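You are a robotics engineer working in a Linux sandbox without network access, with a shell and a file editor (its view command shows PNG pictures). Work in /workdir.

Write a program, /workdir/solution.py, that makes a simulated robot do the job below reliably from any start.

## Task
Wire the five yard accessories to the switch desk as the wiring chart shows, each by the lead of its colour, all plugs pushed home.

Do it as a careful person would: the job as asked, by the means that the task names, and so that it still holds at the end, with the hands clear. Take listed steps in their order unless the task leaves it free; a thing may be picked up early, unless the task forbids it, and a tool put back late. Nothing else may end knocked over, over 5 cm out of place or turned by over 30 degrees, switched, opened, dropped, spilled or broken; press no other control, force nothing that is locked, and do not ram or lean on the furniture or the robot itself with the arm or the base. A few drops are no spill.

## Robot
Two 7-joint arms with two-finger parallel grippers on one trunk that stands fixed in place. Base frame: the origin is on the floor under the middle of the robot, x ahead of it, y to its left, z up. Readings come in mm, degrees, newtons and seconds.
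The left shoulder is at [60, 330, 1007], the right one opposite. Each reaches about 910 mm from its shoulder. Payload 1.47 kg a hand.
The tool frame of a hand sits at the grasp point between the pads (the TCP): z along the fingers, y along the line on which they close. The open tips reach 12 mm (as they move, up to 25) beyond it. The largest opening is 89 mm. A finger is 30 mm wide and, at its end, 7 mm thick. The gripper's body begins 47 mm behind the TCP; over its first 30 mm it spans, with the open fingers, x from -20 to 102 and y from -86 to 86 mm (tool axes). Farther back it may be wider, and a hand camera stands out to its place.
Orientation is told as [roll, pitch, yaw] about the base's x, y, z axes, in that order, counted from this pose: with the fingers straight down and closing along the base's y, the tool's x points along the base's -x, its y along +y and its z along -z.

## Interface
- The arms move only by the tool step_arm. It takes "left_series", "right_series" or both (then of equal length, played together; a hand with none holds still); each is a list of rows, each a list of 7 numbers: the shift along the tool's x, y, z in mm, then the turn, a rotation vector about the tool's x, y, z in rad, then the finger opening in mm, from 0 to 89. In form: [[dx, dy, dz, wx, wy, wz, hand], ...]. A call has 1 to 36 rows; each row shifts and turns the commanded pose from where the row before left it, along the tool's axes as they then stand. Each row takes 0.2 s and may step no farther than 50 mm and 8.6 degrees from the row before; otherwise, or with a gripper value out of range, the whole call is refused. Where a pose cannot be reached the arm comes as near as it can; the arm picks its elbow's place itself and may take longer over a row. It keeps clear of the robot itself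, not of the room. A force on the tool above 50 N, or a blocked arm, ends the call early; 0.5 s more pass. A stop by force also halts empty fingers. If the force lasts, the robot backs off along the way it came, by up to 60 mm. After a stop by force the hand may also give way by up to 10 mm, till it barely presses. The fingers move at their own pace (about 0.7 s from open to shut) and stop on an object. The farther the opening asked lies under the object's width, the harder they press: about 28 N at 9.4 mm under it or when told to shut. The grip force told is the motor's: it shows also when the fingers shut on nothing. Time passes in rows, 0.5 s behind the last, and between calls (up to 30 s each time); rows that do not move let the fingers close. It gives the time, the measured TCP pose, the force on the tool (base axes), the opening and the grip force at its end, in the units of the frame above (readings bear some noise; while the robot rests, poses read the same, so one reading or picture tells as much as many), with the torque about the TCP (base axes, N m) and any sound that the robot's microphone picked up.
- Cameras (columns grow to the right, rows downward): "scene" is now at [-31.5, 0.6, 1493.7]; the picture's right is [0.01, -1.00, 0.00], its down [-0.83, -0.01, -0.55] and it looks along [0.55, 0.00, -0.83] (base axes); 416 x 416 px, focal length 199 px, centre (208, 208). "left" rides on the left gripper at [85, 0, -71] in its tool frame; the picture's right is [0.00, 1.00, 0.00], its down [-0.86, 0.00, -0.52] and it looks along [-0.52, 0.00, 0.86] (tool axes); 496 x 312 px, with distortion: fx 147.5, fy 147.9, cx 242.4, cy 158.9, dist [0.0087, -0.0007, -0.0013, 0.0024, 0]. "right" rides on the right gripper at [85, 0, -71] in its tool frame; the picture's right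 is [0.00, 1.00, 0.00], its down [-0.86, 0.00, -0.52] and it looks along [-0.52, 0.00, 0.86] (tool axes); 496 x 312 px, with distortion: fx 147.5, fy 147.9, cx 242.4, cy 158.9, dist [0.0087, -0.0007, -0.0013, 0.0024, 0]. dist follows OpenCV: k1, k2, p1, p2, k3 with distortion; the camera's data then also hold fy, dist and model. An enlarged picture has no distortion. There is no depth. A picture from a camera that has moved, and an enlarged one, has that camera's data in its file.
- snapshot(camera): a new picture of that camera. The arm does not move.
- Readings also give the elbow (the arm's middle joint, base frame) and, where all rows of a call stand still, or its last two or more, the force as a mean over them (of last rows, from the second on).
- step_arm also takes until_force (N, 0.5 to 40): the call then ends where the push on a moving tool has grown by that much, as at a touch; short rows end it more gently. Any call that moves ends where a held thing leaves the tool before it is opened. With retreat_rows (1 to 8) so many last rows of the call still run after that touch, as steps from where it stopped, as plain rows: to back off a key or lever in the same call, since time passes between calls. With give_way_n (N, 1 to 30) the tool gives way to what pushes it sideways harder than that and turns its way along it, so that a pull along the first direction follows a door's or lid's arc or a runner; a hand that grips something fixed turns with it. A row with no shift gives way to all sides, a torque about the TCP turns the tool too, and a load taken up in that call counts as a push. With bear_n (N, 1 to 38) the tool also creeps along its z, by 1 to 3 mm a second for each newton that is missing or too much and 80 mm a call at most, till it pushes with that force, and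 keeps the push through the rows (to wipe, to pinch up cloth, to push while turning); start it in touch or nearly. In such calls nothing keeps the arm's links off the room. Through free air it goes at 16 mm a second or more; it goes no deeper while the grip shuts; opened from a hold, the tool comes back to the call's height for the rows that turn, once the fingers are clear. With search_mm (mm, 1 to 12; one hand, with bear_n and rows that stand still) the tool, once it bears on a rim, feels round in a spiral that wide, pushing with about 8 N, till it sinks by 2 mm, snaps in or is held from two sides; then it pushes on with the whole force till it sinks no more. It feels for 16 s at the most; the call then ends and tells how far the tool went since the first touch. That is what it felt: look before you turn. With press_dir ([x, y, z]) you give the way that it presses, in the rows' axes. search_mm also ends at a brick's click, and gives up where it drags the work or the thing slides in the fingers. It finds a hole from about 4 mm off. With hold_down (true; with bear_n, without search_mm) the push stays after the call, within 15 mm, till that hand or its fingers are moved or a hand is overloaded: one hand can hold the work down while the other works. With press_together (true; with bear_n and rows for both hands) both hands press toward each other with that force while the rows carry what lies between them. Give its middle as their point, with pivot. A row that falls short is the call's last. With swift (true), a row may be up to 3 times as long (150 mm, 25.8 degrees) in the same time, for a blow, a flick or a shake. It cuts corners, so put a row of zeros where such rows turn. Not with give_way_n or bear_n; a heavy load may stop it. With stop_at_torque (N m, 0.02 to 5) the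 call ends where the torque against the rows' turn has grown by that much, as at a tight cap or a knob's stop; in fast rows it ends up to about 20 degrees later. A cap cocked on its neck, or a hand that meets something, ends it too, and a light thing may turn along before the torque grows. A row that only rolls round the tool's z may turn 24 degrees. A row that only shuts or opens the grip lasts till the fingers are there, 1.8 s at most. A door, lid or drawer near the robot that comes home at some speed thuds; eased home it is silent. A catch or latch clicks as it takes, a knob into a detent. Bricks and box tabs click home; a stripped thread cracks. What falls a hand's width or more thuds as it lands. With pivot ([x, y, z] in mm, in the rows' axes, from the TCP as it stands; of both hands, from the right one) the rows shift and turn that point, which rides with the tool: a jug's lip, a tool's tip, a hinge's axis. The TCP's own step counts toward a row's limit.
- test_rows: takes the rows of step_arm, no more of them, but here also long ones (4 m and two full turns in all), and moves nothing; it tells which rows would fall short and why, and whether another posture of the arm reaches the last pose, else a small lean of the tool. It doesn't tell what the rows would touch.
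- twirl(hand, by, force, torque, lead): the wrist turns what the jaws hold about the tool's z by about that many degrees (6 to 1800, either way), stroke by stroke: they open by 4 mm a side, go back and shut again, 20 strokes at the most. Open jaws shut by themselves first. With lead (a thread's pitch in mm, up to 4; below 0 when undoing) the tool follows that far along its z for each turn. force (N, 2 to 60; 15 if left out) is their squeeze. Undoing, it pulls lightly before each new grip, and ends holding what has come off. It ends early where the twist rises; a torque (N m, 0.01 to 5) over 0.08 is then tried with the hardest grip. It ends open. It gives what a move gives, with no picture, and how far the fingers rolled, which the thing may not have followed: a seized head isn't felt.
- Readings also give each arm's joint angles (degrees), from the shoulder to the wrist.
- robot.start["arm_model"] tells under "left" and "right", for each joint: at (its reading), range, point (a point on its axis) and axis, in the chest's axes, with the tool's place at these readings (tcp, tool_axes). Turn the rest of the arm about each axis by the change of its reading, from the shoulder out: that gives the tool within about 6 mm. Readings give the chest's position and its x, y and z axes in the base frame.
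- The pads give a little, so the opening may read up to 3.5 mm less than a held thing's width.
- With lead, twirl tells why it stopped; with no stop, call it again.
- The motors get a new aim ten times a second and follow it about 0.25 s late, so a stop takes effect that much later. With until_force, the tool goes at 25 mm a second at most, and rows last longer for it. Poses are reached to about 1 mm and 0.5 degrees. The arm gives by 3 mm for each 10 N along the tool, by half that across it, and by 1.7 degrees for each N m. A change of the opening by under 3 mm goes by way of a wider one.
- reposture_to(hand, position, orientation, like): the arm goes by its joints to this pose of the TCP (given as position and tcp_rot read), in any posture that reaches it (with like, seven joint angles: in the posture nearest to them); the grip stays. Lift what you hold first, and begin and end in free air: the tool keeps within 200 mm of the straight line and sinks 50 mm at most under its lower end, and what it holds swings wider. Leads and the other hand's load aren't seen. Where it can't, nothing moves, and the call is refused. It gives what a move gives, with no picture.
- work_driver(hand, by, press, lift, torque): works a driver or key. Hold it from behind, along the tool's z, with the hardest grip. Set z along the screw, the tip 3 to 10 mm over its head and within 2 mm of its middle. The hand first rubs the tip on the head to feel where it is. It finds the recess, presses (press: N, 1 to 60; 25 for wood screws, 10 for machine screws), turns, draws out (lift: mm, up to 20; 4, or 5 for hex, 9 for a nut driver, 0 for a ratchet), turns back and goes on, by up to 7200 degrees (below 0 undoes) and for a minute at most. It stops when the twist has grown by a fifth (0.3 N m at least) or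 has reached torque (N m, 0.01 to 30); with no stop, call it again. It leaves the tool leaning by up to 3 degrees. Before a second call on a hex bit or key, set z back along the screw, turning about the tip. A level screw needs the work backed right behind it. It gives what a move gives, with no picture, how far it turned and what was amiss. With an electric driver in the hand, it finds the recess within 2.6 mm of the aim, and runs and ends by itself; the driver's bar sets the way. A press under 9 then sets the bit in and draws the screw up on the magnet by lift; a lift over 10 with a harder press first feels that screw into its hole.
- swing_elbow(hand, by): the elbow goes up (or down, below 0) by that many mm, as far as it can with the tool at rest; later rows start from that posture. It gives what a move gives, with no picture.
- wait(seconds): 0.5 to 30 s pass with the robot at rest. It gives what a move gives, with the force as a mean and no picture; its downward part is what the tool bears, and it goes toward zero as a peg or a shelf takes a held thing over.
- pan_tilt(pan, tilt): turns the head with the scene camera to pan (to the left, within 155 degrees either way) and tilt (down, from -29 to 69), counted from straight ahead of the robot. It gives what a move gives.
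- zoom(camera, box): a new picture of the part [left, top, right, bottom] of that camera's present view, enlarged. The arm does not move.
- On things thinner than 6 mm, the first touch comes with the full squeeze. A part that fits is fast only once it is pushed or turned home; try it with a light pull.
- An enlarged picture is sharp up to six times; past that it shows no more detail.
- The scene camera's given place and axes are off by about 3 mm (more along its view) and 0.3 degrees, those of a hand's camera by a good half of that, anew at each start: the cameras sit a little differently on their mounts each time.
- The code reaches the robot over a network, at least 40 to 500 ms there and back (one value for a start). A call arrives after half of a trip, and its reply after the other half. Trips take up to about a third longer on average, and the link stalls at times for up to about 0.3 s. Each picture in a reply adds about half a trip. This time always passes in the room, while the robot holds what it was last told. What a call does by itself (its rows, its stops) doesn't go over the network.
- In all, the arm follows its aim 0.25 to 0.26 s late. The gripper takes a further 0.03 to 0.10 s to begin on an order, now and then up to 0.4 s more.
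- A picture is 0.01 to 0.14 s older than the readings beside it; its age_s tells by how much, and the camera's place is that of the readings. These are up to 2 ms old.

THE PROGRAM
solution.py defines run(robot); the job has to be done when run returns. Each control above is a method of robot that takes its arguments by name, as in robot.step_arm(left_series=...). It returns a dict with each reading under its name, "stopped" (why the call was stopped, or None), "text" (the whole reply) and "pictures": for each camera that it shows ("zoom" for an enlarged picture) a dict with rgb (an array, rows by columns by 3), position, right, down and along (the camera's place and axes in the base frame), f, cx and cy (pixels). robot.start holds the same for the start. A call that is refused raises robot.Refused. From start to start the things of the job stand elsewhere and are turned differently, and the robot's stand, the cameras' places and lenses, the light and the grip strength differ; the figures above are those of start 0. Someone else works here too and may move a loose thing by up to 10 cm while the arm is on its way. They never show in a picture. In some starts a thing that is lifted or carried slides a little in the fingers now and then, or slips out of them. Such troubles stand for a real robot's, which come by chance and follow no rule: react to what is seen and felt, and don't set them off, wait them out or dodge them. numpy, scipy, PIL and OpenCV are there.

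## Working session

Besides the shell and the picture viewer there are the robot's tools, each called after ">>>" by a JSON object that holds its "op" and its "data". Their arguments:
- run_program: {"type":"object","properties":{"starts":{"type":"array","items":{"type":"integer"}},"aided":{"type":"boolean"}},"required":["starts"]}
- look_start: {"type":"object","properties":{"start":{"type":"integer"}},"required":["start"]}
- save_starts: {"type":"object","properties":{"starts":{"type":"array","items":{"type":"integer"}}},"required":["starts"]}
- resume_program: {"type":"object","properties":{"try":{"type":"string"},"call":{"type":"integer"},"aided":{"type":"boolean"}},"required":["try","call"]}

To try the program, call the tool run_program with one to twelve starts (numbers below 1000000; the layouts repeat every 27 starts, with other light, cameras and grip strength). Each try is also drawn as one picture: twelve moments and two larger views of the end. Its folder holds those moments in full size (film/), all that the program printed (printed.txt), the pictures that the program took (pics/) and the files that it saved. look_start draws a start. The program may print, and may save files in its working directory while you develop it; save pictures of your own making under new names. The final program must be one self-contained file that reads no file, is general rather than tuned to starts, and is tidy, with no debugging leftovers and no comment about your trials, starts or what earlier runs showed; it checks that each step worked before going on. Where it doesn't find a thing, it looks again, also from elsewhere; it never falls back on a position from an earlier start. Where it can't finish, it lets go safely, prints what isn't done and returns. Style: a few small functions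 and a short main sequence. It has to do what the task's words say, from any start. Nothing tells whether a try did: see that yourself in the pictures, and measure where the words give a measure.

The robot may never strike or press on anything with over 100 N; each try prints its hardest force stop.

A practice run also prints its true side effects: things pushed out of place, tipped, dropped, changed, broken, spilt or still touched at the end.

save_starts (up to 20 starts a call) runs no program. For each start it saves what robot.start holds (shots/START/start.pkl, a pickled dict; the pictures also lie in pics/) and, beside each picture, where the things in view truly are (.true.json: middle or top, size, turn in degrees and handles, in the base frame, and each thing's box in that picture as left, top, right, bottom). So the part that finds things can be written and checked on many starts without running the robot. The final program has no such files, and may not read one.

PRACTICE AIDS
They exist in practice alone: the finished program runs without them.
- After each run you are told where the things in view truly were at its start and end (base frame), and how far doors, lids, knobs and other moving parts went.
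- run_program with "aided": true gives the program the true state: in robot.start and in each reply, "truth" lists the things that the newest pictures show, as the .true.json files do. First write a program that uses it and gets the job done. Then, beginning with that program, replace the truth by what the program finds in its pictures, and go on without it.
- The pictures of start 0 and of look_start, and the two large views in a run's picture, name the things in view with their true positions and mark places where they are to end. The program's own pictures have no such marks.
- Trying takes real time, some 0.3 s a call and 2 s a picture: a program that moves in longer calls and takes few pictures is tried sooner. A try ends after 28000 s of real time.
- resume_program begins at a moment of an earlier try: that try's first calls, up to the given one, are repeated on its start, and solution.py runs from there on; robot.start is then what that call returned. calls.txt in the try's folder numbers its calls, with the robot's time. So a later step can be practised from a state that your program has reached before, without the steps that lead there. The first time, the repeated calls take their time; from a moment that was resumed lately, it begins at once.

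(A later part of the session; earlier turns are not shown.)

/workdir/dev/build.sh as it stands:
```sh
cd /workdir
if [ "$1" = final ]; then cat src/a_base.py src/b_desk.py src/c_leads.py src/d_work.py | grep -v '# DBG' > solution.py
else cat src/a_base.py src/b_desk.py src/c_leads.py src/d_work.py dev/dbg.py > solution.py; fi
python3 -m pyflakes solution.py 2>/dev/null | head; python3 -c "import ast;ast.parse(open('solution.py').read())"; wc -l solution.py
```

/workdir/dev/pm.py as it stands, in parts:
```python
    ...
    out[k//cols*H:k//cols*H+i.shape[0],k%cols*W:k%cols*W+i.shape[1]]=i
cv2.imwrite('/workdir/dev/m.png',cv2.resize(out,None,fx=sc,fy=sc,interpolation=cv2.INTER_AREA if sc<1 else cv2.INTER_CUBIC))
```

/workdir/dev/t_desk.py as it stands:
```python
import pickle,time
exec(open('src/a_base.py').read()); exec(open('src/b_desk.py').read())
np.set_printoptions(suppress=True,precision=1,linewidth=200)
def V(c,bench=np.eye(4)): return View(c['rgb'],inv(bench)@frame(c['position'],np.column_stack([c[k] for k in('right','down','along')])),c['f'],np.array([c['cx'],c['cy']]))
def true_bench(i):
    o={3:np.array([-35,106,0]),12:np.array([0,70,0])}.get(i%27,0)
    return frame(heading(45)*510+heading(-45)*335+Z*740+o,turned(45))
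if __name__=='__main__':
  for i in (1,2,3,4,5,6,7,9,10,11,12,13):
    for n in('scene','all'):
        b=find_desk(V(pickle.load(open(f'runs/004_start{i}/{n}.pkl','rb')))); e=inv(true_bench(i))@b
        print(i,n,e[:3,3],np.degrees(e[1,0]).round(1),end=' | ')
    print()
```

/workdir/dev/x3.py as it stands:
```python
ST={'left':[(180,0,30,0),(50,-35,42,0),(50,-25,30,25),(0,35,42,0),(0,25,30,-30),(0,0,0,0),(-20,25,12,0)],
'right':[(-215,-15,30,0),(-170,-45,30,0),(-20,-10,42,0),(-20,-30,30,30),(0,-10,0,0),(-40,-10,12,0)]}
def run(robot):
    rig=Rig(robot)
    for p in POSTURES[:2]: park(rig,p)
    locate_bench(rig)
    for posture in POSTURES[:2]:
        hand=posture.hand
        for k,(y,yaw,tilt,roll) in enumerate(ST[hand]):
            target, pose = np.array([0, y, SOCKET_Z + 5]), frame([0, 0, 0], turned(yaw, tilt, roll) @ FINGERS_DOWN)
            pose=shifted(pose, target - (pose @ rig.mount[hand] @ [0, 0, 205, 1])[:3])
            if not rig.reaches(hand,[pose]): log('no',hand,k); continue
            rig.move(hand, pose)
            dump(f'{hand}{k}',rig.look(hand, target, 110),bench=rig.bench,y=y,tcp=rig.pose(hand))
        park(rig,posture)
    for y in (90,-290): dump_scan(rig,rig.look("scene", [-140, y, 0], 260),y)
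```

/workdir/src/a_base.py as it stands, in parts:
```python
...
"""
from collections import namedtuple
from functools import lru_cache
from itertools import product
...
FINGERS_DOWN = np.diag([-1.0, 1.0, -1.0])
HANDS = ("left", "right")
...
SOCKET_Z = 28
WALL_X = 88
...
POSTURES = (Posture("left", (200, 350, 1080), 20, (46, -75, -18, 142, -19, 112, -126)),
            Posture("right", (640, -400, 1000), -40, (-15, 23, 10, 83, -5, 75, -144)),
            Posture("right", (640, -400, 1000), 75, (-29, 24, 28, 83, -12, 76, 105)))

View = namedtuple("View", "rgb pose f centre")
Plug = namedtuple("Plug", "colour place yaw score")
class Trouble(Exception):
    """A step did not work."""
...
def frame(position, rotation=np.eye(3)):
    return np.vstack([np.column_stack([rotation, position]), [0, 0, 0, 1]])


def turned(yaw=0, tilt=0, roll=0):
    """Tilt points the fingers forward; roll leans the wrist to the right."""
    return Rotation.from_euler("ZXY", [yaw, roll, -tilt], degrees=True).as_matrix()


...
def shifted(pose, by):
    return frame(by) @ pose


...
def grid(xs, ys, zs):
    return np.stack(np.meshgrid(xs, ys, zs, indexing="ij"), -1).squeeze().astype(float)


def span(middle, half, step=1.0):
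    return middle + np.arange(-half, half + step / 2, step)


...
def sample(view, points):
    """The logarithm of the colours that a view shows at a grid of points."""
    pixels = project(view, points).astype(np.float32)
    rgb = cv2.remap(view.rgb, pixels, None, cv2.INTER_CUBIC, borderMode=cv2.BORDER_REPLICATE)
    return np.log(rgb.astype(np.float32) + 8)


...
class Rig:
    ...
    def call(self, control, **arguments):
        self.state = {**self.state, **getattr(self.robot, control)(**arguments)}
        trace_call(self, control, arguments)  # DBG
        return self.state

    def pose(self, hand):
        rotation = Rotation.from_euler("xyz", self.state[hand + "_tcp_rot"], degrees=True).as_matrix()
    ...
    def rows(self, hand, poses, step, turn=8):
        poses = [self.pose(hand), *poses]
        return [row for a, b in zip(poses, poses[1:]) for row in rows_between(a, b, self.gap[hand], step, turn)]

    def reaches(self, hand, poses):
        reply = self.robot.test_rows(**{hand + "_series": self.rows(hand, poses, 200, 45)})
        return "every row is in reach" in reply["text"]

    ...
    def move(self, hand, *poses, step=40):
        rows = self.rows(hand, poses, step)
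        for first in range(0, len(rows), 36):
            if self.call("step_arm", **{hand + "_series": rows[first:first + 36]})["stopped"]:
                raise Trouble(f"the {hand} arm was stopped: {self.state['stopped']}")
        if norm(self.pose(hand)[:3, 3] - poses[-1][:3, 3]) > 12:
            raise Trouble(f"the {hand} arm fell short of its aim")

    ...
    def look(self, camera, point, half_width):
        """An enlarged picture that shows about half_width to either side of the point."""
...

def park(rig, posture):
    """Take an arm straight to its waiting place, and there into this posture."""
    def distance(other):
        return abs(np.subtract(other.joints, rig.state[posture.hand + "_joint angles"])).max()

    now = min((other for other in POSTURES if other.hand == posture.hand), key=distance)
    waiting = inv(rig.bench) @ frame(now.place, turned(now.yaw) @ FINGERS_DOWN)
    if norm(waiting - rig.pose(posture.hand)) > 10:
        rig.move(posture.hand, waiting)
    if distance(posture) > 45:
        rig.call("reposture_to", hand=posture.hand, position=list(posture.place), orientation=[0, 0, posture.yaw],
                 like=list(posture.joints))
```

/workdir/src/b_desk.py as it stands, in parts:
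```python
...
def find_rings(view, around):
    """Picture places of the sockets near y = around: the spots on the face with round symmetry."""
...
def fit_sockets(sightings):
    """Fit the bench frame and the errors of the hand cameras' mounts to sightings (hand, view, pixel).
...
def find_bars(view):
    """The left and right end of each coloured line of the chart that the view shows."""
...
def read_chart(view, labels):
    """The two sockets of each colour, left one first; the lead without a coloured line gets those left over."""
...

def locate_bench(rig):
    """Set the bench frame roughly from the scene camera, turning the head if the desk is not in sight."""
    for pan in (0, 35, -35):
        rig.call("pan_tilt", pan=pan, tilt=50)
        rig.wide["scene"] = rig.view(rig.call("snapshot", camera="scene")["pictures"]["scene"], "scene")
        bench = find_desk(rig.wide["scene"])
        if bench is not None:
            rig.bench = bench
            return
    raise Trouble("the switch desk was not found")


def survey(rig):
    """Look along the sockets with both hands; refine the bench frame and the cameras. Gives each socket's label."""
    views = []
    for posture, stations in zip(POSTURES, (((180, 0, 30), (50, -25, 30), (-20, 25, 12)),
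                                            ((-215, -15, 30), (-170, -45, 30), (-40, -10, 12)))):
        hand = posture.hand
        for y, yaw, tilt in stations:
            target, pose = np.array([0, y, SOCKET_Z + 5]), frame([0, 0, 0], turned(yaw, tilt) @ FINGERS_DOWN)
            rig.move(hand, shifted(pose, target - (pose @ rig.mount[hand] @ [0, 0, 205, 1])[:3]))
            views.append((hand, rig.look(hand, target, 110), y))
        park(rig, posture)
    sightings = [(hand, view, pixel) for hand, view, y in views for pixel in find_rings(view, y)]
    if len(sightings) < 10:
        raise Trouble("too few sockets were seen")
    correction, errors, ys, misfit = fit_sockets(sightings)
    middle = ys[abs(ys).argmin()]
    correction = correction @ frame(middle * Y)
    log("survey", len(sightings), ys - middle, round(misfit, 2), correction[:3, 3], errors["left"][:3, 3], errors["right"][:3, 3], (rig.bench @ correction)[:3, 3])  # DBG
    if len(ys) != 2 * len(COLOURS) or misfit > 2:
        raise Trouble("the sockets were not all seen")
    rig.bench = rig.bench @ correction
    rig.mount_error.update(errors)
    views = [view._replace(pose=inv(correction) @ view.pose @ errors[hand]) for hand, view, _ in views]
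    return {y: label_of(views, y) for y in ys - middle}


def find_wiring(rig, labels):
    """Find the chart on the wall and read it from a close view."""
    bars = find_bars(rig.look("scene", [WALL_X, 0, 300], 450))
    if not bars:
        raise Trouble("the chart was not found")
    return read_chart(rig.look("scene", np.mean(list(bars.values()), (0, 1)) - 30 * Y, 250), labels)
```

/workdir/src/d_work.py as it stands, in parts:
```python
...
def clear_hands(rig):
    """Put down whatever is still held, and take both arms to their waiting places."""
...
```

>>> {"op": "run_program", "data": {"starts": [27,30,39,32,36]}}

```text
start 27: the program crashed; ended at 43 s after 42 calls; force stops 0; side effects: none; picture: runs/017_start27/film.png
truly, at the start (base frame, mm): red lead middle [537.0, -117.0, 743.0]; red plug middle [598.0, -21.0, 746.0], turned 134.0 degrees; red plug middle [634.0, -58.0, 746.0], turned 134.0 degrees; yellow lead middle [384.0, 41.0, 743.0]; yellow plug middle [463.0, 123.0, 746.0], turned 123.0 degrees; yellow plug middle [491.0, 79.0, 746.0], turned 123.0 degrees; green lead middle [617.0, -238.0, 743.0]; green plug middle [649.0, -129.0, 746.0], turned 151.0 degrees; green plug middle [694.0, -155.0, 746.0], turned 151.0 degrees; blue lead middle [527.0, -4.0, 743.0]; blue plug middle [611.0, 73.0, 746.0], turned 119.0 degrees; blue plug middle [636.0, 27.0, 746.0], turned 119.0 degrees; white lead middle [321.0, 93.0, 743.0]; white plug middle [369.0, 197.0, 746.0], turned 142.0 degrees; white plug middle [410.0, 165.0, 746.0], turned 142.0 degrees; door lever middle [361.0, 519.0, 1021.0], turned to -0.0 degrees (shut 0.0, open 40.0)
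truly, at the end (base frame, mm): red lead middle [537.0, -117.0, 743.0]; red plug middle [598.0, -21.0, 746.0], turned 134.0 degrees; red plug middle [634.0, -58.0, 746.0], turned 134.0 degrees; yellow lead middle [384.0, 41.0, 743.0]; yellow plug middle [463.0, 123.0, 746.0], turned 123.0 degrees; yellow plug middle [491.0, 79.0, 746.0], turned 123.0 degrees; green lead middle [617.0, -238.0, 743.0]; green plug middle [649.0, -129.0, 746.0], turned 151.0 degrees; green plug middle [694.0, -155.0, 746.0], turned 151.0 degrees; blue lead middle [527.0, -4.0, 743.0]; blue plug middle [611.0, 73.0, 746.0], turned 119.0 degrees; blue plug middle [636.0, 27.0, 746.0], turned 119.0 degrees; white lead middle [321.0, 93.0, 743.0]; white plug middle [369.0, 197.0, 746.0], turned 142.0 degrees; white plug middle [410.0, 165.0, 746.0], turned 142.0 degrees; door lever middle [361.0, 519.0, 1021.0], turned to -0.0 degrees (shut 0.0, open 40.0)
truly, parts that move: door lever turns from 0 (shut) to 40 (open) degrees: -0 at the start, -0 to -0 on the way, -0 at the end
Traceback (most recent call last):
  File "solution.py", line 827, in run
    park(rig,posture)
    ~~~~^^^^^^^^^^^^^
  File "solution.py", line 201, in park
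    rig.move(posture.hand, waiting)
    ~~~~~~~~^^^^^^^^^^^^^^^^^^^^^^^
  File "solution.py", line 164, in move
    raise Trouble(f"the {hand} arm fell short of its aim")
<run_path>.Trouble: the right arm fell short of its aim

start 30: the program ran to its end; ended at 58 s after 45 calls; force stops 0; side effects: none; picture: runs/017_start30/film.png
truly, at the start (base frame, mm): red lead middle [520.0, 51.0, 743.0]; red plug middle [620.0, 105.0, 746.0], turned 105.0 degrees; red plug middle [634.0, 55.0, 746.0], turned 109.0 degrees; yellow lead middle [370.0, 134.0, 743.0]; yellow plug middle [406.0, 241.0, 746.0], turned 148.0 degrees; yellow plug middle [451.0, 214.0, 746.0], turned 148.0 degrees; green lead middle [620.0, -30.0, 743.0]; green plug middle [708.0, 43.0, 746.0], turned 116.0 degrees; green plug middle [731.0, -4.0, 746.0], turned 116.0 degrees; blue lead middle [508.0, 65.0, 744.0]; blue plug middle [547.0, 173.0, 746.0], turned 144.0 degrees; blue plug middle [589.0, 143.0, 747.0], turned 145.0 degrees; white lead middle [294.0, 248.0, 743.0]; white plug middle [368.0, 335.0, 746.0], turned 127.0 degrees; white plug middle [399.0, 294.0, 746.0], turned 127.0 degrees; door lever middle [326.0, 625.0, 1021.0], turned to -0.0 degrees (shut 0.0, open 40.0)
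truly, at the end (base frame, mm): red lead middle [520.0, 51.0, 743.0]; red plug middle [620.0, 105.0, 746.0], turned 105.0 degrees; red plug middle [634.0, 55.0, 746.0], turned 109.0 degrees; yellow lead middle [370.0, 134.0, 743.0]; yellow plug middle [406.0, 241.0, 746.0], turned 148.0 degrees; yellow plug middle [451.0, 214.0, 746.0], turned 148.0 degrees; green lead middle [620.0, -30.0, 743.0]; green plug middle [708.0, 43.0, 746.0], turned 116.0 degrees; green plug middle [731.0, -4.0, 746.0], turned 116.0 degrees; blue lead middle [508.0, 65.0, 744.0]; blue plug middle [547.0, 173.0, 746.0], turned 144.0 degrees; blue plug middle [589.0, 143.0, 747.0], turned 145.0 degrees; white lead middle [294.0, 248.0, 743.0]; white plug middle [368.0, 335.0, 746.0], turned 127.0 degrees; white plug middle [399.0, 294.0, 746.0], turned 127.0 degrees; dusting cloth middle [508.0, -679.0, 803.0], its own corners [[745.0, -682.0, 803.0], [517.0, -451.0, 804.0], [283.0, -674.0, 803.0], [510.0, -904.0, 805.0]], 100% lying open
truly, parts that move: door lever turns from 0 (shut) to 40 (open) degrees: -0 at the start, -0 to -0 on the way, -0 at the end

start 39: the program ran to its end; ended at 43 s after 45 calls; force stops 0; side effects: none; picture: runs/017_start39/film.png
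truly, at the start (base frame, mm): red lead middle [603.0, -56.0, 743.0]; red plug middle [643.0, 53.0, 746.0], turned 148.0 degrees; red plug middle [683.0, 20.0, 746.0], turned 145.0 degrees; yellow lead middle [410.0, 185.0, 743.0]; yellow plug middle [492.0, 264.0, 746.0], turned 120.0 degrees; yellow plug middle [518.0, 219.0, 746.0], turned 124.0 degrees; green lead middle [643.0, -111.0, 743.0]; green plug middle [736.0, -45.0, 746.0], turned 114.0 degrees; green plug middle [756.0, -92.0, 746.0], turned 112.0 degrees; blue lead middle [473.0, 99.0, 743.0]; blue plug middle [541.0, 191.0, 746.0], turned 130.0 degrees; blue plug middle [574.0, 151.0, 746.0], turned 130.0 degrees; white lead middle [375.0, 177.0, 744.0]; white plug middle [387.0, 287.0, 746.0], turned 153.0 degrees; white plug middle [439.0, 275.0, 747.0], turned 159.0 degrees; door lever middle [361.0, 589.0, 1021.0], turned to -0.0 degrees (shut 0.0, open 40.0)
truly, at the end (base frame, mm): red lead middle [603.0, -56.0, 743.0]; red plug middle [643.0, 53.0, 746.0], turned 148.0 degrees; red plug middle [683.0, 20.0, 746.0], turned 145.0 degrees; yellow lead middle [410.0, 185.0, 743.0]; yellow plug middle [492.0, 264.0, 746.0], turned 120.0 degrees; yellow plug middle [518.0, 219.0, 746.0], turned 124.0 degrees; green lead middle [643.0, -111.0, 743.0]; green plug middle [736.0, -45.0, 746.0], turned 114.0 degrees; green plug middle [756.0, -92.0, 746.0], turned 112.0 degrees; blue lead middle [473.0, 99.0, 743.0]; blue plug middle [541.0, 191.0, 746.0], turned 130.0 degrees; blue plug middle [574.0, 151.0, 746.0], turned 130.0 degrees; white lead middle [375.0, 177.0, 744.0]; white plug middle [387.0, 287.0, 746.0], turned 153.0 degrees; white plug middle [439.0, 275.0, 747.0], turned 159.0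 degrees; dusting cloth middle [543.0, -714.0, 803.0], its own corners [[780.0, -717.0, 803.0], [553.0, -487.0, 804.0], [318.0, -709.0, 803.0], [545.0, -939.0, 805.0]], 100% lying open
truly, parts that move: door lever turns from 0 (shut) to 40 (open) degrees: -0 at the start, -0 to -0 on the way, -0 at the end

start 32: the program crashed; ended at 44 s after 42 calls; force stops 0; side effects: none; picture: runs/017_start32/film.png
truly, at the start (base frame, mm): red lead middle [467.0, -120.0, 742.0]; red plug middle [505.0, -13.0, 746.0], turned 147.0 degrees; red plug middle [549.0, -41.0, 746.0], turned 147.0 degrees; yellow lead middle [434.0, 74.0, 743.0]; yellow plug middle [497.0, 169.0, 746.0], turned 133.0 degrees; yellow plug middle [533.0, 131.0, 746.0], turned 133.0 degrees; green lead middle [633.0, -219.0, 743.0]; green plug middle [676.0, -113.0, 746.0], turned 144.0 degrees; green plug middle [719.0, -143.0, 746.0], turned 144.0 degrees; blue lead middle [566.0, -49.0, 743.0]; blue plug middle [628.0, 46.0, 746.0], turned 133.0 degrees; blue plug middle [664.0, 8.0, 746.0], turned 133.0 degrees; white lead middle [287.0, 104.0, 743.0]; white plug middle [355.0, 195.0, 746.0], turned 130.0 degrees; white plug middle [389.0, 155.0, 746.0], turned 130.0 degrees; door lever middle [361.0, 519.0, 1021.0], turned to -0.0 degrees (shut 0.0, open 40.0)
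truly, at the end (base frame, mm): red lead middle [467.0, -120.0, 742.0]; red plug middle [505.0, -13.0, 746.0], turned 147.0 degrees; red plug middle [549.0, -41.0, 746.0], turned 147.0 degrees; yellow lead middle [434.0, 74.0, 743.0]; yellow plug middle [497.0, 169.0, 746.0], turned 133.0 degrees; yellow plug middle [533.0, 131.0, 746.0], turned 133.0 degrees; green lead middle [633.0, -219.0, 743.0]; green plug middle [676.0, -113.0, 746.0], turned 144.0 degrees; green plug middle [719.0, -143.0, 746.0], turned 144.0 degrees; blue lead middle [566.0, -49.0, 743.0]; blue plug middle [628.0, 46.0, 746.0], turned 133.0 degrees; blue plug middle [664.0, 8.0, 746.0], turned 133.0 degrees; white lead middle [287.0, 104.0, 743.0]; white plug middle [355.0, 195.0, 746.0], turned 130.0 degrees; white plug middle [389.0, 155.0, 746.0], turned 130.0 degrees; door lever middle [361.0, 519.0, 1021.0], turned to -0.0 degrees (shut 0.0, open 40.0)
truly, parts that move: door lever turns from 0 (shut) to 40 (open) degrees: -0 at the start, -0 to -0 on the way, -0 at the end
Traceback (most recent call last):
  File "solution.py", line 827, in run
    park(rig,posture)
    ~~~~^^^^^^^^^^^^^
  File "solution.py", line 201, in park
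    rig.move(posture.hand, waiting)
    ~~~~~~~~^^^^^^^^^^^^^^^^^^^^^^^
  File "solution.py", line 164, in move
    raise Trouble(f"the {hand} arm fell short of its aim")
<run_path>.Trouble: the right arm fell short of its aim

start 36: the program crashed; ended at 49 s after 42 calls; force stops 0; side effects: none; picture: runs/017_start36/film.png
truly, at the start (base frame, mm): red lead middle [564.0, -97.0, 743.0]; red plug middle [615.0, 4.0, 746.0], turned 140.0 degrees; red plug middle [655.0, -29.0, 746.0], turned 140.0 degrees; yellow lead middle [417.0, 85.0, 743.0]; yellow plug middle [504.0, 158.0, 746.0], turned 122.0 degrees; yellow plug middle [528.0, 113.0, 746.0], turned 117.0 degrees; green lead middle [532.0, -195.0, 742.0]; green plug middle [587.0, -95.0, 747.0], turned 138.0 degrees; green plug middle [625.0, -131.0, 746.0], turned 137.0 degrees; blue lead middle [483.0, -40.0, 743.0]; blue plug middle [545.0, 55.0, 746.0], turned 134.0 degrees; blue plug middle [581.0, 18.0, 746.0], turned 134.0 degrees; white lead middle [370.0, 105.0, 743.0]; white plug middle [386.0, 217.0, 746.0], turned 158.0 degrees; white plug middle [435.0, 200.0, 746.0], turned 156.0 degrees; door lever middle [361.0, 519.0, 1021.0], turned to -0.0 degrees (shut 0.0, open 40.0)
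truly, at the end (base frame, mm): red lead middle [564.0, -97.0, 743.0]; red plug middle [615.0, 4.0, 746.0], turned 140.0 degrees; red plug middle [655.0, -29.0, 746.0], turned 140.0 degrees; yellow lead middle [417.0, 85.0, 743.0]; yellow plug middle [504.0, 158.0, 746.0], turned 122.0 degrees; yellow plug middle [528.0, 113.0, 746.0], turned 117.0 degrees; green lead middle [532.0, -195.0, 742.0]; green plug middle [587.0, -95.0, 747.0], turned 138.0 degrees; green plug middle [625.0, -131.0, 746.0], turned 137.0 degrees; blue lead middle [483.0, -40.0, 743.0]; blue plug middle [545.0, 55.0, 746.0], turned 134.0 degrees; blue plug middle [581.0, 18.0, 746.0], turned 134.0 degrees; white lead middle [370.0, 105.0, 743.0]; white plug middle [386.0, 217.0, 746.0], turned 158.0 degrees; white plug middle [435.0, 200.0, 746.0], turned 156.0 degrees; door lever middle [361.0, 519.0, 1021.0], turned to -0.0 degrees (shut 0.0, open 40.0)
truly, parts that move: door lever turns from 0 (shut) to 40 (open) degrees: -0 at the start, -0 to -0 on the way, -0 at the end
Traceback (most recent call last):
  File "solution.py", line 827, in run
    park(rig,posture)
    ~~~~^^^^^^^^^^^^^
  File "solution.py", line 201, in park
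    rig.move(posture.hand, waiting)
    ~~~~~~~~^^^^^^^^^^^^^^^^^^^^^^^
  File "solution.py", line 164, in move
    raise Trouble(f"the {hand} arm fell short of its aim")
<run_path>.Trouble: the right arm fell short of its aim
```

```bash
cd /workdir; cat runs/017*/log.txt; ls runs/017_start27
```

```text
no right 4
no right 5
no right 4
no right 4
no right 5
no right 4
no right 5
no right 4
calls.txt
film
film.png
left0.pkl
left1.pkl
left2.pkl
left3.pkl
left4.pkl
left5.pkl
left6.pkl
log.txt
moves.txt
pics
printed.txt
right0.pkl
right1.pkl
right2.pkl
right3.pkl
solution.py
```

```bash
cd /workdir; cut -c1-260 runs/017_start27/moves.txt | tail -12; python3 -c "
import pickle;m=pickle.load(open('shots/0/start.pkl','rb'))['arm_model'];print(m['right']['range'],m['left']['range'])"
cat > dev/t_fit2.py <<'E'
import glob,sys,os
__name__='x'; exec(open('dev/t_desk.py').read())
np.set_printoptions(precision=2)
def LV(f):
    p=pickle.load(open(f,'rb')); return View(p['rgb'],p['pose'],p['f'],p['centre']),p
for d in sys.argv[1:]:
    S={}
    for h in HANDS:
        for k in range(7):
            if os.path.exists(f'{d}/{h}{k}.pkl'): v,p=LV(f'{d}/{h}{k}.pkl'); S[h[0]+str(k)]=[(h,v,q) for q in find_rings(v,p['y'])]
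    print(d,{k:len(v) for k,v in S.items()})
    for name in (' '.join(S),'l0 l1 l3 l5 r0 r1 r2','l0 l2 l4 l5 r0 r1 r3','l0 l2 l4 r0 r1 r3','l0 l2 l6 r0 r1','l0 l1 l2 l3 l4 l5 l6'):
        b,e,ys,w=fit_sockets(sum((S[k] for k in name.split()),[])); b=p['bench']@b@frame([0,ys[abs(ys).argmin()],0]); E=inv(true_bench(int(d.split('start')[1])))@b
        print('  ',name[:22].ljust(22),len(ys),w.round(2),E[:3,3],np.degrees(E[1,0]).round(2),e['left'][:3,3],e['right'][:3,3])
E
python3 dev/t_fit2.py runs/017*
```

```text
14.7 step_arm left [-72.  101.8  96.8] [-35.1  42.2  -0.1] F [-0.6  0.5 -1.2] gap 88.9 J [ 13.   3.  16. 144. -96.  25. -53.] el [-212.  469.  558.] None ["left joints allow a turn about the tool's z of: [120.0, -220.0]"]
16.5 step_arm left [-80.   47.8 107.5] [-25.2  30.   25. ] F [-0.8 -0.5  0. ] gap 88.9 J [ 22.  23.  22. 114. -53.  65. -92.] el [-193.  380.  518.] None ["left joints allow a turn about the tool's z of: [80.0, -270.0]"]
19.0 step_arm left [-71.8 -49.1  98.7] [35.1 42.1 -0.3] F [-0.4 -0.1  0.5] gap 88.9 J [ 36.  54.  11.  62. -42.  93. -46.] el [-207.  264.  397.] None ["left joints allow a turn about the tool's z of: [130.0, -250.0]"]
20.9 step_arm left [-82.9   9.3 102.2] [ 25.1  29.5 -30. ] F [-0.4  0.4  1.1] gap 88.9 J [ 30.  19.   9. 121. -67.  45. -10.] el [-205.  389.  528.] None ["left joints allow a turn about the tool's z of: [160.0, -190.0]"]
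23.3 step_arm left [-21.3  -0.6 138.1] [-0.   0.2 -0.1] F [ 0.1 -0.1  0.9] gap 88.9 J [   1.   27.   26.   98.  -14.   57. -103.] el [-131.  391.  506.] None ["left joints allow a turn about the tool's z of: [90.0, -320.0]"]
25.0 step_arm left [-38.4 -38.3 133. ] [25.  12.1  0. ] F [-0.4  0.4 -0.1] gap 88.9 J [ 17.  34.  17.  87. -24.  65. -68.] el [-154.  343.  481.] None ["left joints allow a turn about the tool's z of: [120.0, -280.0]"]
28.8 step_arm left [-123.9  448.   341. ] [-25.   -0.2   0.2] F [-0.9  0.5 -0.1] gap 88.9 J [  10.  -67.   -7.  143.   -7.  105. -154.] el [-380.  742.  429.] None ["left joints allow a turn about the tool's z of: [190.0, -360.0]"]
32.3 step_arm right [ -70.3 -196.6  112.1] [-14.9  30.1   0.3] F [0.1 0.1 0.4] gap 88.5 J [  -6.   38.   30.  101.  -34.   18. -166.] el [-547.  -85.  471.] None ["right joints allow a turn about the tool's z of: [360.0, -20.0]"]
34.2 step_arm right [ -46.9 -120.8  111.3] [-44.9  29.8  -0.3] F [0.4 0.5 0. ] gap 88.5 J [  25.   35.    7.   97.  -42.   29. -116.] el [-501.    1.  477.] None ["right joints allow a turn about the tool's z of: [350.0, -70.0]"]
37.2 step_arm right [-85.1  -3.1  97.7] [-10.   42.1  -0.1] F [ 0.5 -0.5 -0.1] gap 88.5 J [  34.   29.   -3.  107. -118.   -4.  -63.] el [-518.   27.  498.] None ["right joints allow a turn about the tool's z of: [310.0, -170.0]"]
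39.3 step_arm right [-80.2 -19.9 100. ] [-30.1  30.   29.8] F [-0.  -0.3  0.5] gap 88.5 J [  26.   36.   -4.  100. -106.  -24.  -48.] el [-502.   -8.  474.] None ["right joints allow a turn about the tool's z of: [230.0, -190.0]"]
42.6 step_arm right [-293.5 -324.1  228.7] [-76.3   3.1   7.7] F [ 0.8 -0.6  0.2] gap 88.5 J [   8.   62.  -48.   28. -132.  -93.   20.] el [-510. -133.  374.] None ['right hand out of reach, approached as far as the arm can: row 11 (row 11: joint 6 at its end
[[-175.0, 175.0], [-116.0, 118.0], [-175.0, 175.0], [-3.0, 181.0], [-175.0, 175.0], [-95.0, 178.0], [-175.0, 175.0]] [[-175.0, 175.0], [-116.0, 118.0], [-175.0, 175.0], [-3.0, 181.0], [-175.0, 175.0], [-95.0, 178.0], [-175.0, 175.0]]
runs/017_start27 {'l0': 3, 'l1': 5, 'l2': 4, 'l3': 5, 'l4': 5, 'l5': 5, 'l6': 5, 'r0': 3, 'r1': 3, 'r2': 4, 'r3': 4}
   l0 l1 l2 l3 l4 l5 l6 r 10 1.03 [-0.23 -0.98 -0.99] -0.08 [ 0.7  -0.   -0.69] [-1.9  -2.31  3.76]
   l0 l1 l3 l5 r0 r1 r2   10 0.3 [-0.57 -1.18 -1.65] -0.12 [ 0.59 -0.59 -0.74] [-1.52 -2.99  3.03]
   l0 l2 l4 l5 r0 r1 r3   10 0.45 [ 0.07 -0.68 -1.15] -0.15 [ 0.99  0.67 -0.06] [-2.19 -1.99  4.3 ]
   l0 l2 l4 r0 r1 r3      10 0.41 [-0.38 -0.68 -0.69] -0.1 [ 1.04  0.66 -0.52] [-2.1  -1.75  3.49]
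   l0 l2 l6 r0 r1         10 0.22 [-0.68 -0.61 -0.04] -0.05 [ 1.18  0.76 -2.16] [-1.22 -1.75  1.87]
   l0 l1 l2 l3 l4 l5 l6   7 0.35 [-0.33 -1.1  -1.19] -0.03 [ 0.58 -0.26 -1.09] [0. 0. 0.]
runs/017_start30 {'l0': 2, 'l1': 5, 'l2': 4, 'l3': 5, 'l4': 5, 'l5': 5, 'l6': 5, 'r0': 3, 'r1': 4, 'r2': 5, 'r3': 4, 'r5': 4}
   l0 l1 l2 l3 l4 l5 l6 r 10 0.57 [-0.95 -0.47 -0.62] -0.01 [ 1.   -0.18 -0.96] [-1.12  0.1   0.67]
   l0 l1 l3 l5 r0 r1 r2   10 0.55 [-0.84  0.06 -0.92] 0.0 [ 1.49 -0.51 -1.18] [-0.15 -0.05  0.82]
   l0 l2 l4 l5 r0 r1 r3   10 0.65 [-0.65 -0.12 -1.19] -0.16 [ 2.01 -0.55 -0.45] [-1.34  0.04  0.61]
   l0 l2 l4 r0 r1 r3      10 0.21 [-1.85 -0.36 -0.13] 0.05 [ 1.49 -0.25 -2.06] [-1.63  0.55 -0.27]
   l0 l2 l6 r0 r1         10 0.27 [-0.55 -0.61 -3.1 ] -0.05 [ 0.86 -1.92  0.  ] [-0.87 -1.43  2.69]
   l0 l1 l2 l3 l4 l5 l6   7 0.5 [-0.77 -0.33 -0.82] 0.1 [ 0.87 -0.4  -0.25] [0. 0. 0.]
runs/017_start32 {'l0': 2, 'l1': 5, 'l2': 4, 'l3': 5, 'l4': 5, 'l5': 4, 'l6': 5, 'r0': 3, 'r1': 4, 'r2': 4, 'r3': 4}
   l0 l1 l2 l3 l4 l5 l6 r 10 0.91 [-0.73  0.76 -0.8 ] 0.03 [-1.19 -0.43 -0.75] [-0.35 -2.02  1.03]
   l0 l1 l3 l5 r0 r1 r2   10 0.35 [-0.89  0.7  -1.44] 0.09 [-1.51 -1.08 -0.82] [ 0.51 -2.66  1.85]
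   l0 l2 l4 l5 r0 r1 r3   10 0.41 [-0.64  1.06 -1.06] -0.22 [-1.15  0.78 -1.07] [-0.01 -2.56  0.66]
   l0 l2 l4 r0 r1 r3      10 0.25 [-1.4   0.94 -0.29] -0.09 [-1.32  0.85 -1.74] [ 0.02 -2.28  0.24]
   l0 l2 l6 r0 r1         10 0.2 [-1.14  1.23 -0.27] 0.03 [-0.99  0.91 -1.54] [ 0.33 -1.92  0.8 ]
   l0 l1 l2 l3 l4 l5 l6   7 0.39 [-0.65  0.82 -0.92] 0.11 [-1.29 -0.51 -0.4 ] [0. 0. 0.]
runs/017_start36 {'l0': 3, 'l1': 5, 'l2': 4, 'l3': 5, 'l4': 5, 'l5': 2, 'l6': 4, 'r0': 3, 'r1': 3, 'r2': 4, 'r3': 4}
   l0 l1 l2 l3 l4 l5 l6 r 10 1.44 [-0.16  0.84 -0.9 ] -0.08 [-0.37  1.47  1.14] [-0.1  -3.66  3.27]
   l0 l1 l3 l5 r0 r1 r2   10 0.87 [-0.2   1.06 -0.32] -0.0 [-0.22  1.92  0.45] [ 0.98 -2.89  3.  ]
   l0 l2 l4 l5 r0 r1 r3   10 1.38 [-0.98  0.69 -0.54] -0.07 [-0.36  1.68  0.03] [-0.55 -3.52  2.16]
   l0 l2 l4 r0 r1 r3      10 0.33 [-1.43  0.7  -0.2 ] -0.01 [-0.48  1.64 -0.67] [-0.61 -3.3   1.33]
   l0 l2 l6 r0 r1         10 0.42 [-0.58  1.02 -0.8 ] 0.12 [-0.42  1.68  0.32] [ 0.06 -3.19  4.18]
   l0 l1 l2 l3 l4 l5 l6   7 1.72 [-0.19  0.89 -1.1 ] 0.04 [-0.67  1.27  0.94] [0. 0. 0.]
runs/017_start39 {'l0': 3, 'l1': 5, 'l2': 4, 'l3': 5, 'l4': 5, 'l5': 5, 'l6': 5, 'r0': 3, 'r1': 4, 'r2': 4, 'r3': 4, 'r5': 5}
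   l0 l1 l2 l3 l4 l5 l6 r 10 0.64 [ 0.93  0.22 -1.  ] -0.01 [-1.14  0.35  0.15] [ 1.35 -1.78 -0.27]
   l0 l1 l3 l5 r0 r1 r2   10 0.38 [ 1.13  0.52 -1.54] -0.12 [-0.96  0.47  1.03] [ 1.98 -2.43 -0.23]
   l0 l2 l4 l5 r0 r1 r3   10 0.35 [ 1.02  0.47 -1.05] -0.01 [-1.22  1.56  0.62] [ 1.25 -1.78 -0.29]
   l0 l2 l4 r0 r1 r3      10 0.17 [ 0.2   0.38 -0.33] 0.09 [-1.42  1.58 -0.41] [ 1.4  -1.6  -0.93]
   l0 l2 l6 r0 r1         10 0.19 [ 0.47  0.01 -0.16] 0.0 [-1.61  1.9  -0.74] [ 1.52 -1.42 -0.49]
   l0 l1 l2 l3 l4 l5 l6   7 0.69 [ 1.13  0.08 -1.24] 0.02 [-1.46  0.3   0.71] [0. 0. 0.]
```

```bash
cd /workdir; sed -i "s/^'right':.*/'right':[(-215,-15,30,0),(-170,-45,30,0),(-150,-30,22,-25),(-120,-45,15,25),(-60,-20,10,0)]}/; s/^ST={'left':.*/ST={'left':[(180,0,30,0),(50,-25,30,25),(0,25,30,-30),(-20,0,12,0)],/" dev/x3.py; bash dev/build.sh; cat dev/x3.py >> solution.py
sed -i "s/for name in (' '.join(S),.*/for name in (' '.join(S),'l0 l1 l2 r0 r1','l0 l1 l2 r0 r2 r3','l0 l1 l2 r0 r1 r2','l0 l1 l2 r0 r3'):/; s/sum((S\[k\] for/sum((S.get(k,[]) for/" dev/t_fit2.py
```

```text
812 solution.py
```

>>> {"op": "run_program", "data": {"starts": [27,39]}}

```text
start 27: the program ran to its end; ended at 38 s after 36 calls; force stops 0; side effects: none; picture: runs/018_start27/film.png
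truly, at the start (base frame, mm): red lead middle [537.0, -117.0, 743.0]; red plug middle [598.0, -21.0, 746.0], turned 134.0 degrees; red plug middle [634.0, -58.0, 746.0], turned 134.0 degrees; yellow lead middle [384.0, 41.0, 743.0]; yellow plug middle [463.0, 123.0, 746.0], turned 123.0 degrees; yellow plug middle [491.0, 79.0, 746.0], turned 123.0 degrees; green lead middle [617.0, -238.0, 743.0]; green plug middle [649.0, -129.0, 746.0], turned 151.0 degrees; green plug middle [694.0, -155.0, 746.0], turned 151.0 degrees; blue lead middle [527.0, -4.0, 743.0]; blue plug middle [611.0, 73.0, 746.0], turned 119.0 degrees; blue plug middle [636.0, 27.0, 746.0], turned 119.0 degrees; white lead middle [321.0, 93.0, 743.0]; white plug middle [369.0, 197.0, 746.0], turned 142.0 degrees; white plug middle [410.0, 165.0, 746.0], turned 142.0 degrees; door lever middle [361.0, 519.0, 1021.0], turned to -0.0 degrees (shut 0.0, open 40.0)
truly, at the end (base frame, mm): red lead middle [537.0, -117.0, 743.0]; red plug middle [598.0, -21.0, 746.0], turned 134.0 degrees; red plug middle [634.0, -58.0, 746.0], turned 134.0 degrees; yellow lead middle [384.0, 41.0, 743.0]; yellow plug middle [463.0, 123.0, 746.0], turned 123.0 degrees; yellow plug middle [491.0, 79.0, 746.0], turned 123.0 degrees; green lead middle [617.0, -238.0, 743.0]; green plug middle [649.0, -129.0, 746.0], turned 151.0 degrees; green plug middle [694.0, -155.0, 746.0], turned 151.0 degrees; blue lead middle [527.0, -4.0, 743.0]; blue plug middle [611.0, 73.0, 746.0], turned 119.0 degrees; blue plug middle [636.0, 27.0, 746.0], turned 119.0 degrees; white lead middle [321.0, 93.0, 743.0]; white plug middle [369.0, 197.0, 746.0], turned 142.0 degrees; white plug middle [410.0, 165.0, 746.0], turned 142.0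 degrees; door lever middle [361.0, 519.0, 1021.0], turned to -0.0 degrees (shut 0.0, open 40.0)
truly, parts that move: door lever turns from 0 (shut) to 40 (open) degrees: -0 at the start, -0 to -0 on the way, -0 at the end

start 39: the program ran to its end; ended at 36 s after 35 calls; force stops 0; side effects: none; picture: runs/018_start39/film.png
truly, at the start (base frame, mm): red lead middle [603.0, -56.0, 743.0]; red plug middle [643.0, 53.0, 746.0], turned 148.0 degrees; red plug middle [683.0, 20.0, 746.0], turned 145.0 degrees; yellow lead middle [410.0, 185.0, 743.0]; yellow plug middle [492.0, 264.0, 746.0], turned 120.0 degrees; yellow plug middle [518.0, 219.0, 746.0], turned 124.0 degrees; green lead middle [643.0, -111.0, 743.0]; green plug middle [736.0, -45.0, 746.0], turned 114.0 degrees; green plug middle [756.0, -92.0, 746.0], turned 112.0 degrees; blue lead middle [473.0, 99.0, 743.0]; blue plug middle [541.0, 191.0, 746.0], turned 130.0 degrees; blue plug middle [574.0, 151.0, 746.0], turned 130.0 degrees; white lead middle [375.0, 177.0, 744.0]; white plug middle [387.0, 287.0, 746.0], turned 153.0 degrees; white plug middle [439.0, 275.0, 747.0], turned 159.0 degrees; door lever middle [361.0, 589.0, 1021.0], turned to -0.0 degrees (shut 0.0, open 40.0)
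truly, at the end (base frame, mm): red lead middle [603.0, -56.0, 743.0]; red plug middle [643.0, 53.0, 746.0], turned 148.0 degrees; red plug middle [683.0, 20.0, 746.0], turned 145.0 degrees; yellow lead middle [410.0, 185.0, 743.0]; yellow plug middle [492.0, 264.0, 746.0], turned 120.0 degrees; yellow plug middle [518.0, 219.0, 746.0], turned 124.0 degrees; green lead middle [643.0, -111.0, 743.0]; green plug middle [736.0, -45.0, 746.0], turned 114.0 degrees; green plug middle [756.0, -92.0, 746.0], turned 112.0 degrees; blue lead middle [473.0, 99.0, 743.0]; blue plug middle [541.0, 191.0, 746.0], turned 130.0 degrees; blue plug middle [574.0, 151.0, 746.0], turned 130.0 degrees; white lead middle [375.0, 177.0, 744.0]; white plug middle [387.0, 287.0, 746.0], turned 153.0 degrees; white plug middle [439.0, 275.0, 747.0], turned 159.0 degrees; dusting cloth middle [543.0, -714.0, 803.0], its own corners [[780.0, -717.0, 803.0], [553.0, -487.0, 804.0], [318.0, -709.0, 803.0], [545.0, -939.0, 805.0]], 100% lying open
truly, parts that move: door lever turns from 0 (shut) to 40 (open) degrees: -0 at the start, -0 to -0 on the way, -0 at the end
```

```bash
cd /workdir; cat runs/018*/log.txt; python3 dev/t_fit2.py runs/018*; for r in runs/018*; do cut -c1-170 $r/moves.txt | tail -6; done
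```

```text
runs/018_start27 {'l0': 3, 'l1': 4, 'l2': 5, 'l3': 5, 'r0': 3, 'r1': 3, 'r2': 4, 'r3': 3, 'r4': 4}
   l0 l1 l2 l3 r0 r1 r2 r 10 0.97 [-0.19 -0.82 -0.78] -0.08 [ 1.51  0.78 -0.87] [-2.03 -2.99  1.95]
   l0 l1 l2 r0 r1         10 0.23 [-0.35 -0.76 -1.15] -0.15 [ 1.7   0.26 -0.96] [-0.75 -2.27  0.71]
   l0 l1 l2 r0 r2 r3      10 0.61 [-1.14 -0.61  0.15] -0.19 [ 1.62  1.05 -1.02] [-1.71 -2.27 -1.24]
   l0 l1 l2 r0 r1 r2      10 0.34 [-0.66 -0.89 -0.69] 0.05 [ 1.35  0.36 -1.62] [-1.18 -2.51  2.52]
   l0 l1 l2 r0 r3         10 0.3 [ 1.16 -0.79 -2.21] 0.03 [ 1.56 -0.2   0.85] [-1.3  -2.25  3.  ]
runs/018_start39 {'l0': 3, 'l1': 4, 'l2': 5, 'l3': 4, 'r0': 3, 'r1': 4, 'r2': 4, 'r3': 3, 'r4': 4}
   l0 l1 l2 l3 r0 r1 r2 r 10 0.8 [ 0.46  0.54 -0.02] 0.02 [-1.21  1.86 -0.27] [ 1.64 -2.31 -0.89]
   l0 l1 l2 r0 r1         10 0.29 [ 0.77  0.88 -0.83] -0.11 [-0.8   1.39  0.28] [ 2.87 -2.16 -0.42]
   l0 l1 l2 r0 r2 r3      10 0.35 [-0.68  1.02  0.77] -0.17 [-0.64  2.09 -0.97] [ 2.13 -2.1  -3.48]
   l0 l1 l2 r0 r1 r2      10 0.54 [-0.42  0.77  0.38] 0.12 [-1.11  1.69 -1.49] [ 2.06 -2.   -0.55]
   l0 l1 l2 r0 r3         10 0.25 [ 1.99  0.82 -1.72] 0.02 [-0.87  0.98  1.72] [ 2.45 -2.15  0.79]
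25.5 step_arm right [ -69.4 -194.6  112.1] [-15.1  29.9   0.1] F [-1.   0.1  0.3] gap 88.5 J [  -6.   38.   30.  101.  -35.   18. -165.] el [-547.  -85.  468.] None ["rig
27.5 step_arm right [ -49.1 -123.2  111.5] [-44.9  30.4  -0.1] F [-0.  -0.4 -0.6] gap 88.5 J [  25.   34.    7.   98.  -44.   28. -115.] el [-506.   -1.  480.] None ["rig
29.2 step_arm right [-31.3 -89.  111.8] [-30.1  21.8 -25. ] F [-0.4  0.   0.4] gap 88.5 J [  34.   44.    9.   78.  -46.   56. -134.] el [-465.   31.  438.] None ["right 
32.3 step_arm right [ -62.7 -112.8  118.8] [-45.1  14.7  25. ] F [ 0.6 -0.6  0.2] gap 88.5 J [  -5.   37.   36.  103.  -10.   22. -148.] el [-548.  -77.  476.] None ["rig
34.2 step_arm right [-36.  -48.7 129.8] [-20.   10.2  -0.1] F [-0.1  0.6 -0.7] gap 88.5 J [  15.   42.   29.   80.  -26.   54. -155.] el [-492.  -27.  451.] None ["right 
37.6 step_arm right [-344.8 -392.5  264.6] [-84.9  -0.1   0. ] F [ 0.5  0.4 -0.2] gap 88.5 J [ -18.   22.   14.   82.   -5.   76. -144.] el [-623.  -69.  519.] None ["rig
22.6 step_arm right [ -69.  -197.6  112.6] [-15.2  30.   -0.2] F [ 0.1  0.1 -0.3] gap 88.6 J [  12.   39.   18.   95.  -26.   19. -163.] el [-551. -108.  460.] None ["rig
25.2 step_arm right [ -49.8 -123.6  111.9] [-45.   30.2   0.1] F [ 0.3 -0.8  0.3] gap 88.6 J [  39.   41.   -3.   87.  -32.   32. -117.] el [-521.  -25.  458.] None ["rig
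27.6 step_arm right [-31.7 -88.2 111.6] [-29.9  21.8 -25. ] F [-0.2  1.2 -0.1] gap 88.6 J [  46.   56.   -2.   58.  -35.   64. -138.] el [-482.    8.  390.] None ["right 
29.9 step_arm right [ -61.3 -113.7  117.2] [-44.7  14.9  25. ] F [ 0.3  0.  -0.1] gap 88.6 J [  12.   39.   24.   96.   -4.   22. -144.] el [-553. -101.  461.] None ["rig
31.9 step_arm right [-36.8 -48.  132.5] [-20.3   9.8   0.1] F [0.4 0.7 0.3] gap 88.6 J [  31.   50.   17.   63.  -18.   60. -154.] el [-496.  -47.  417.] None ["right joi
35.5 step_arm right [-379.1 -452.3  257.3] [-83.5   0.1   0.1] F [ 0.2 -0.1 -0.3] gap 88.6 J [  -7.   22.    0.   84.    0.   74. -147.] el [-651. -125.  520.] None ["rigcat: 'runs/018*/log.txt': No such file or directory
```

```bash
cd /workdir; python3 - <<'E'
s=open('src/a_base.py').read()
s=s.replace('''from collections import namedtuple
from functools''','''from collections import Counter, namedtuple
from contextlib import suppress
from functools''')
s=s.replace('''        self.state = {**self.state, **getattr(self.robot, control)(**arguments)}
''','''        try:
            self.state = {**self.state, **getattr(self.robot, control)(**arguments)}
        except self.robot.Refused as refusal:
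            raise Trouble(f"{control} was refused: {refusal}") from refusal
''')
s=s.replace('''        reply = self.robot.test_rows(**{hand + "_series": self.rows(hand, poses, 200, 45)})
        return "every row is in reach" in reply["text"]''','''        reply = self.call("test_rows", **{hand + "_series": self.rows(hand, poses, 200, 45)})
        return "every row is in reach" in reply["text"]''')
i=s.index('def park(')
s=s[:i]+'''def strangeness(rig, posture):
    return abs(np.subtract(posture.joints, rig.state[posture.hand + "_joint angles"])).max()


def nearest_posture(rig, hand):
    return min((posture for posture in POSTURES if posture.hand == hand), key=lambda posture: strangeness(rig, posture))


def park(rig, posture):
    """Take an arm to its waiting place, and there into this posture."""
    now = nearest_posture(rig, posture.hand)
    waiting = inv(rig.bench) @ frame(now.place, turned(now.yaw) @ FINGERS_DOWN)
    if norm(waiting - rig.pose(now.hand)) > 10 and rig.reaches(now.hand, [waiting]):
        rig.move(now.hand, waiting)
    if strangeness(rig, posture) > 45:
        rig.call("reposture_to", hand=posture.hand, position=list(posture.place), orientation=[0, 0, posture.yaw],
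                 like=list(posture.joints))
'''
open('src/a_base.py','w').write(s)

s=open('src/b_desk.py').read()
i=s.index('def survey('); j=s.index('    sightings = [(hand')
s=s[:i]+'''def survey(rig, distance):
    """Look along the sockets with both hands; refine the bench frame and the cameras. Gives each socket's label."""
    views = []
    for posture in POSTURES[:2]:
        hand = posture.hand
        for y, *angles in SURVEY[hand]:
            target, pose = np.array([0, y, SOCKET_Z + 5]), frame([0, 0, 0], turned(*angles) @ FINGERS_DOWN)
            pose = shifted(pose, target - (pose @ rig.mount[hand] @ [0, 0, distance, 1])[:3])
            if rig.reaches(hand, [pose]):
                rig.move(hand, pose)
                views.append((hand, rig.look(hand, target, 0.54 * distance), y))
        park(rig, posture)
'''+s[j:]
i=s.index('def find_wiring(')
s=s[:i]+'''def find_wiring(rig):
    """Find the desk, its sockets and the chart, and read which sockets each colour joins."""
    for distance, pans in ((205, (0, 35, -35)), (240, (15, -15, 50)), (220, (-15, 25, -50))):
        try:
            clear_hands(rig)
            locate_bench(rig, pans)
            labels = survey(rig, distance)
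            bars = find_bars(rig.look("scene", [WALL_X, 0, 300], 450))
            if bars:
                return read_chart(rig.look("scene", np.mean(list(bars.values()), (0, 1)) - 30 * Y, 250), labels)
        except Trouble as trouble:
            print(f"Looking again: {trouble}.")
    raise Trouble("the wiring could not be read")
'''
s=s.replace('''def locate_bench(rig):
    """Set the bench frame roughly from the scene camera, turning the head if the desk is not in sight."""
    for pan in (0, 35, -35):
        rig.call("pan_tilt", pan=pan, tilt=50)
''','''def locate_bench(rig, pans):
    """Set the bench frame roughly from the scene camera, turning the head if the desk is not in sight."""
    rig.bench = np.eye(4)
    for pan in pans:
        rig.call("pan_tilt", pan=pan, tilt=50)
''')
s=s.replace('''    rig.mount_error.update(errors)
''','''    rig.mount_error.update({hand: rig.mount_error[hand] @ errors[hand] for hand in HANDS})
''')
open('src/b_desk.py','w').write(s)
s=open('src/a_base.py').read()
s=s.replace('''View = namedtuple(''','''# The views from which each hand surveys the sockets: y, yaw, tilt and roll.
SURVEY = {"left": ((180, 0, 30, 0), (50, -25, 30, 25), (0, 25, 30, -30)),
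          "right": ((-215, -15, 30, 0), (-170, -45, 30, 0), (-150, -30, 22, -25))}

View = namedtuple(''',1)
open('src/a_base.py','w').write(s)
E
python3 - <<'E'
import pickle,sys
sys.path.insert(0,'/workdir'); import os; os.chdir('/workdir')
__name__='x'; exec(open('dev/t_desk.py').read())
b=true_bench(2); v=V(pickle.load(open('runs/004_start2/scene.pkl','rb')),b)
im=sample(v,grid(span(-150,300,2),span(-200,600,2),0)); out=np.clip(np.exp(im)-8,0,255).astype(np.uint8)[::-1,::-1,::-1]
out=cv2.resize(out,None,fx=2,fy=2)
for y in range(-700,400,100): cv2.putText(out,str(y),(400-y,15),0,.4,(0,255,255),1); cv2.line(out,(400-y,0),(400-y,8),(0,255,255))
cv2.imwrite('dev/m.png',out)
E
```

```text
(no output)
```

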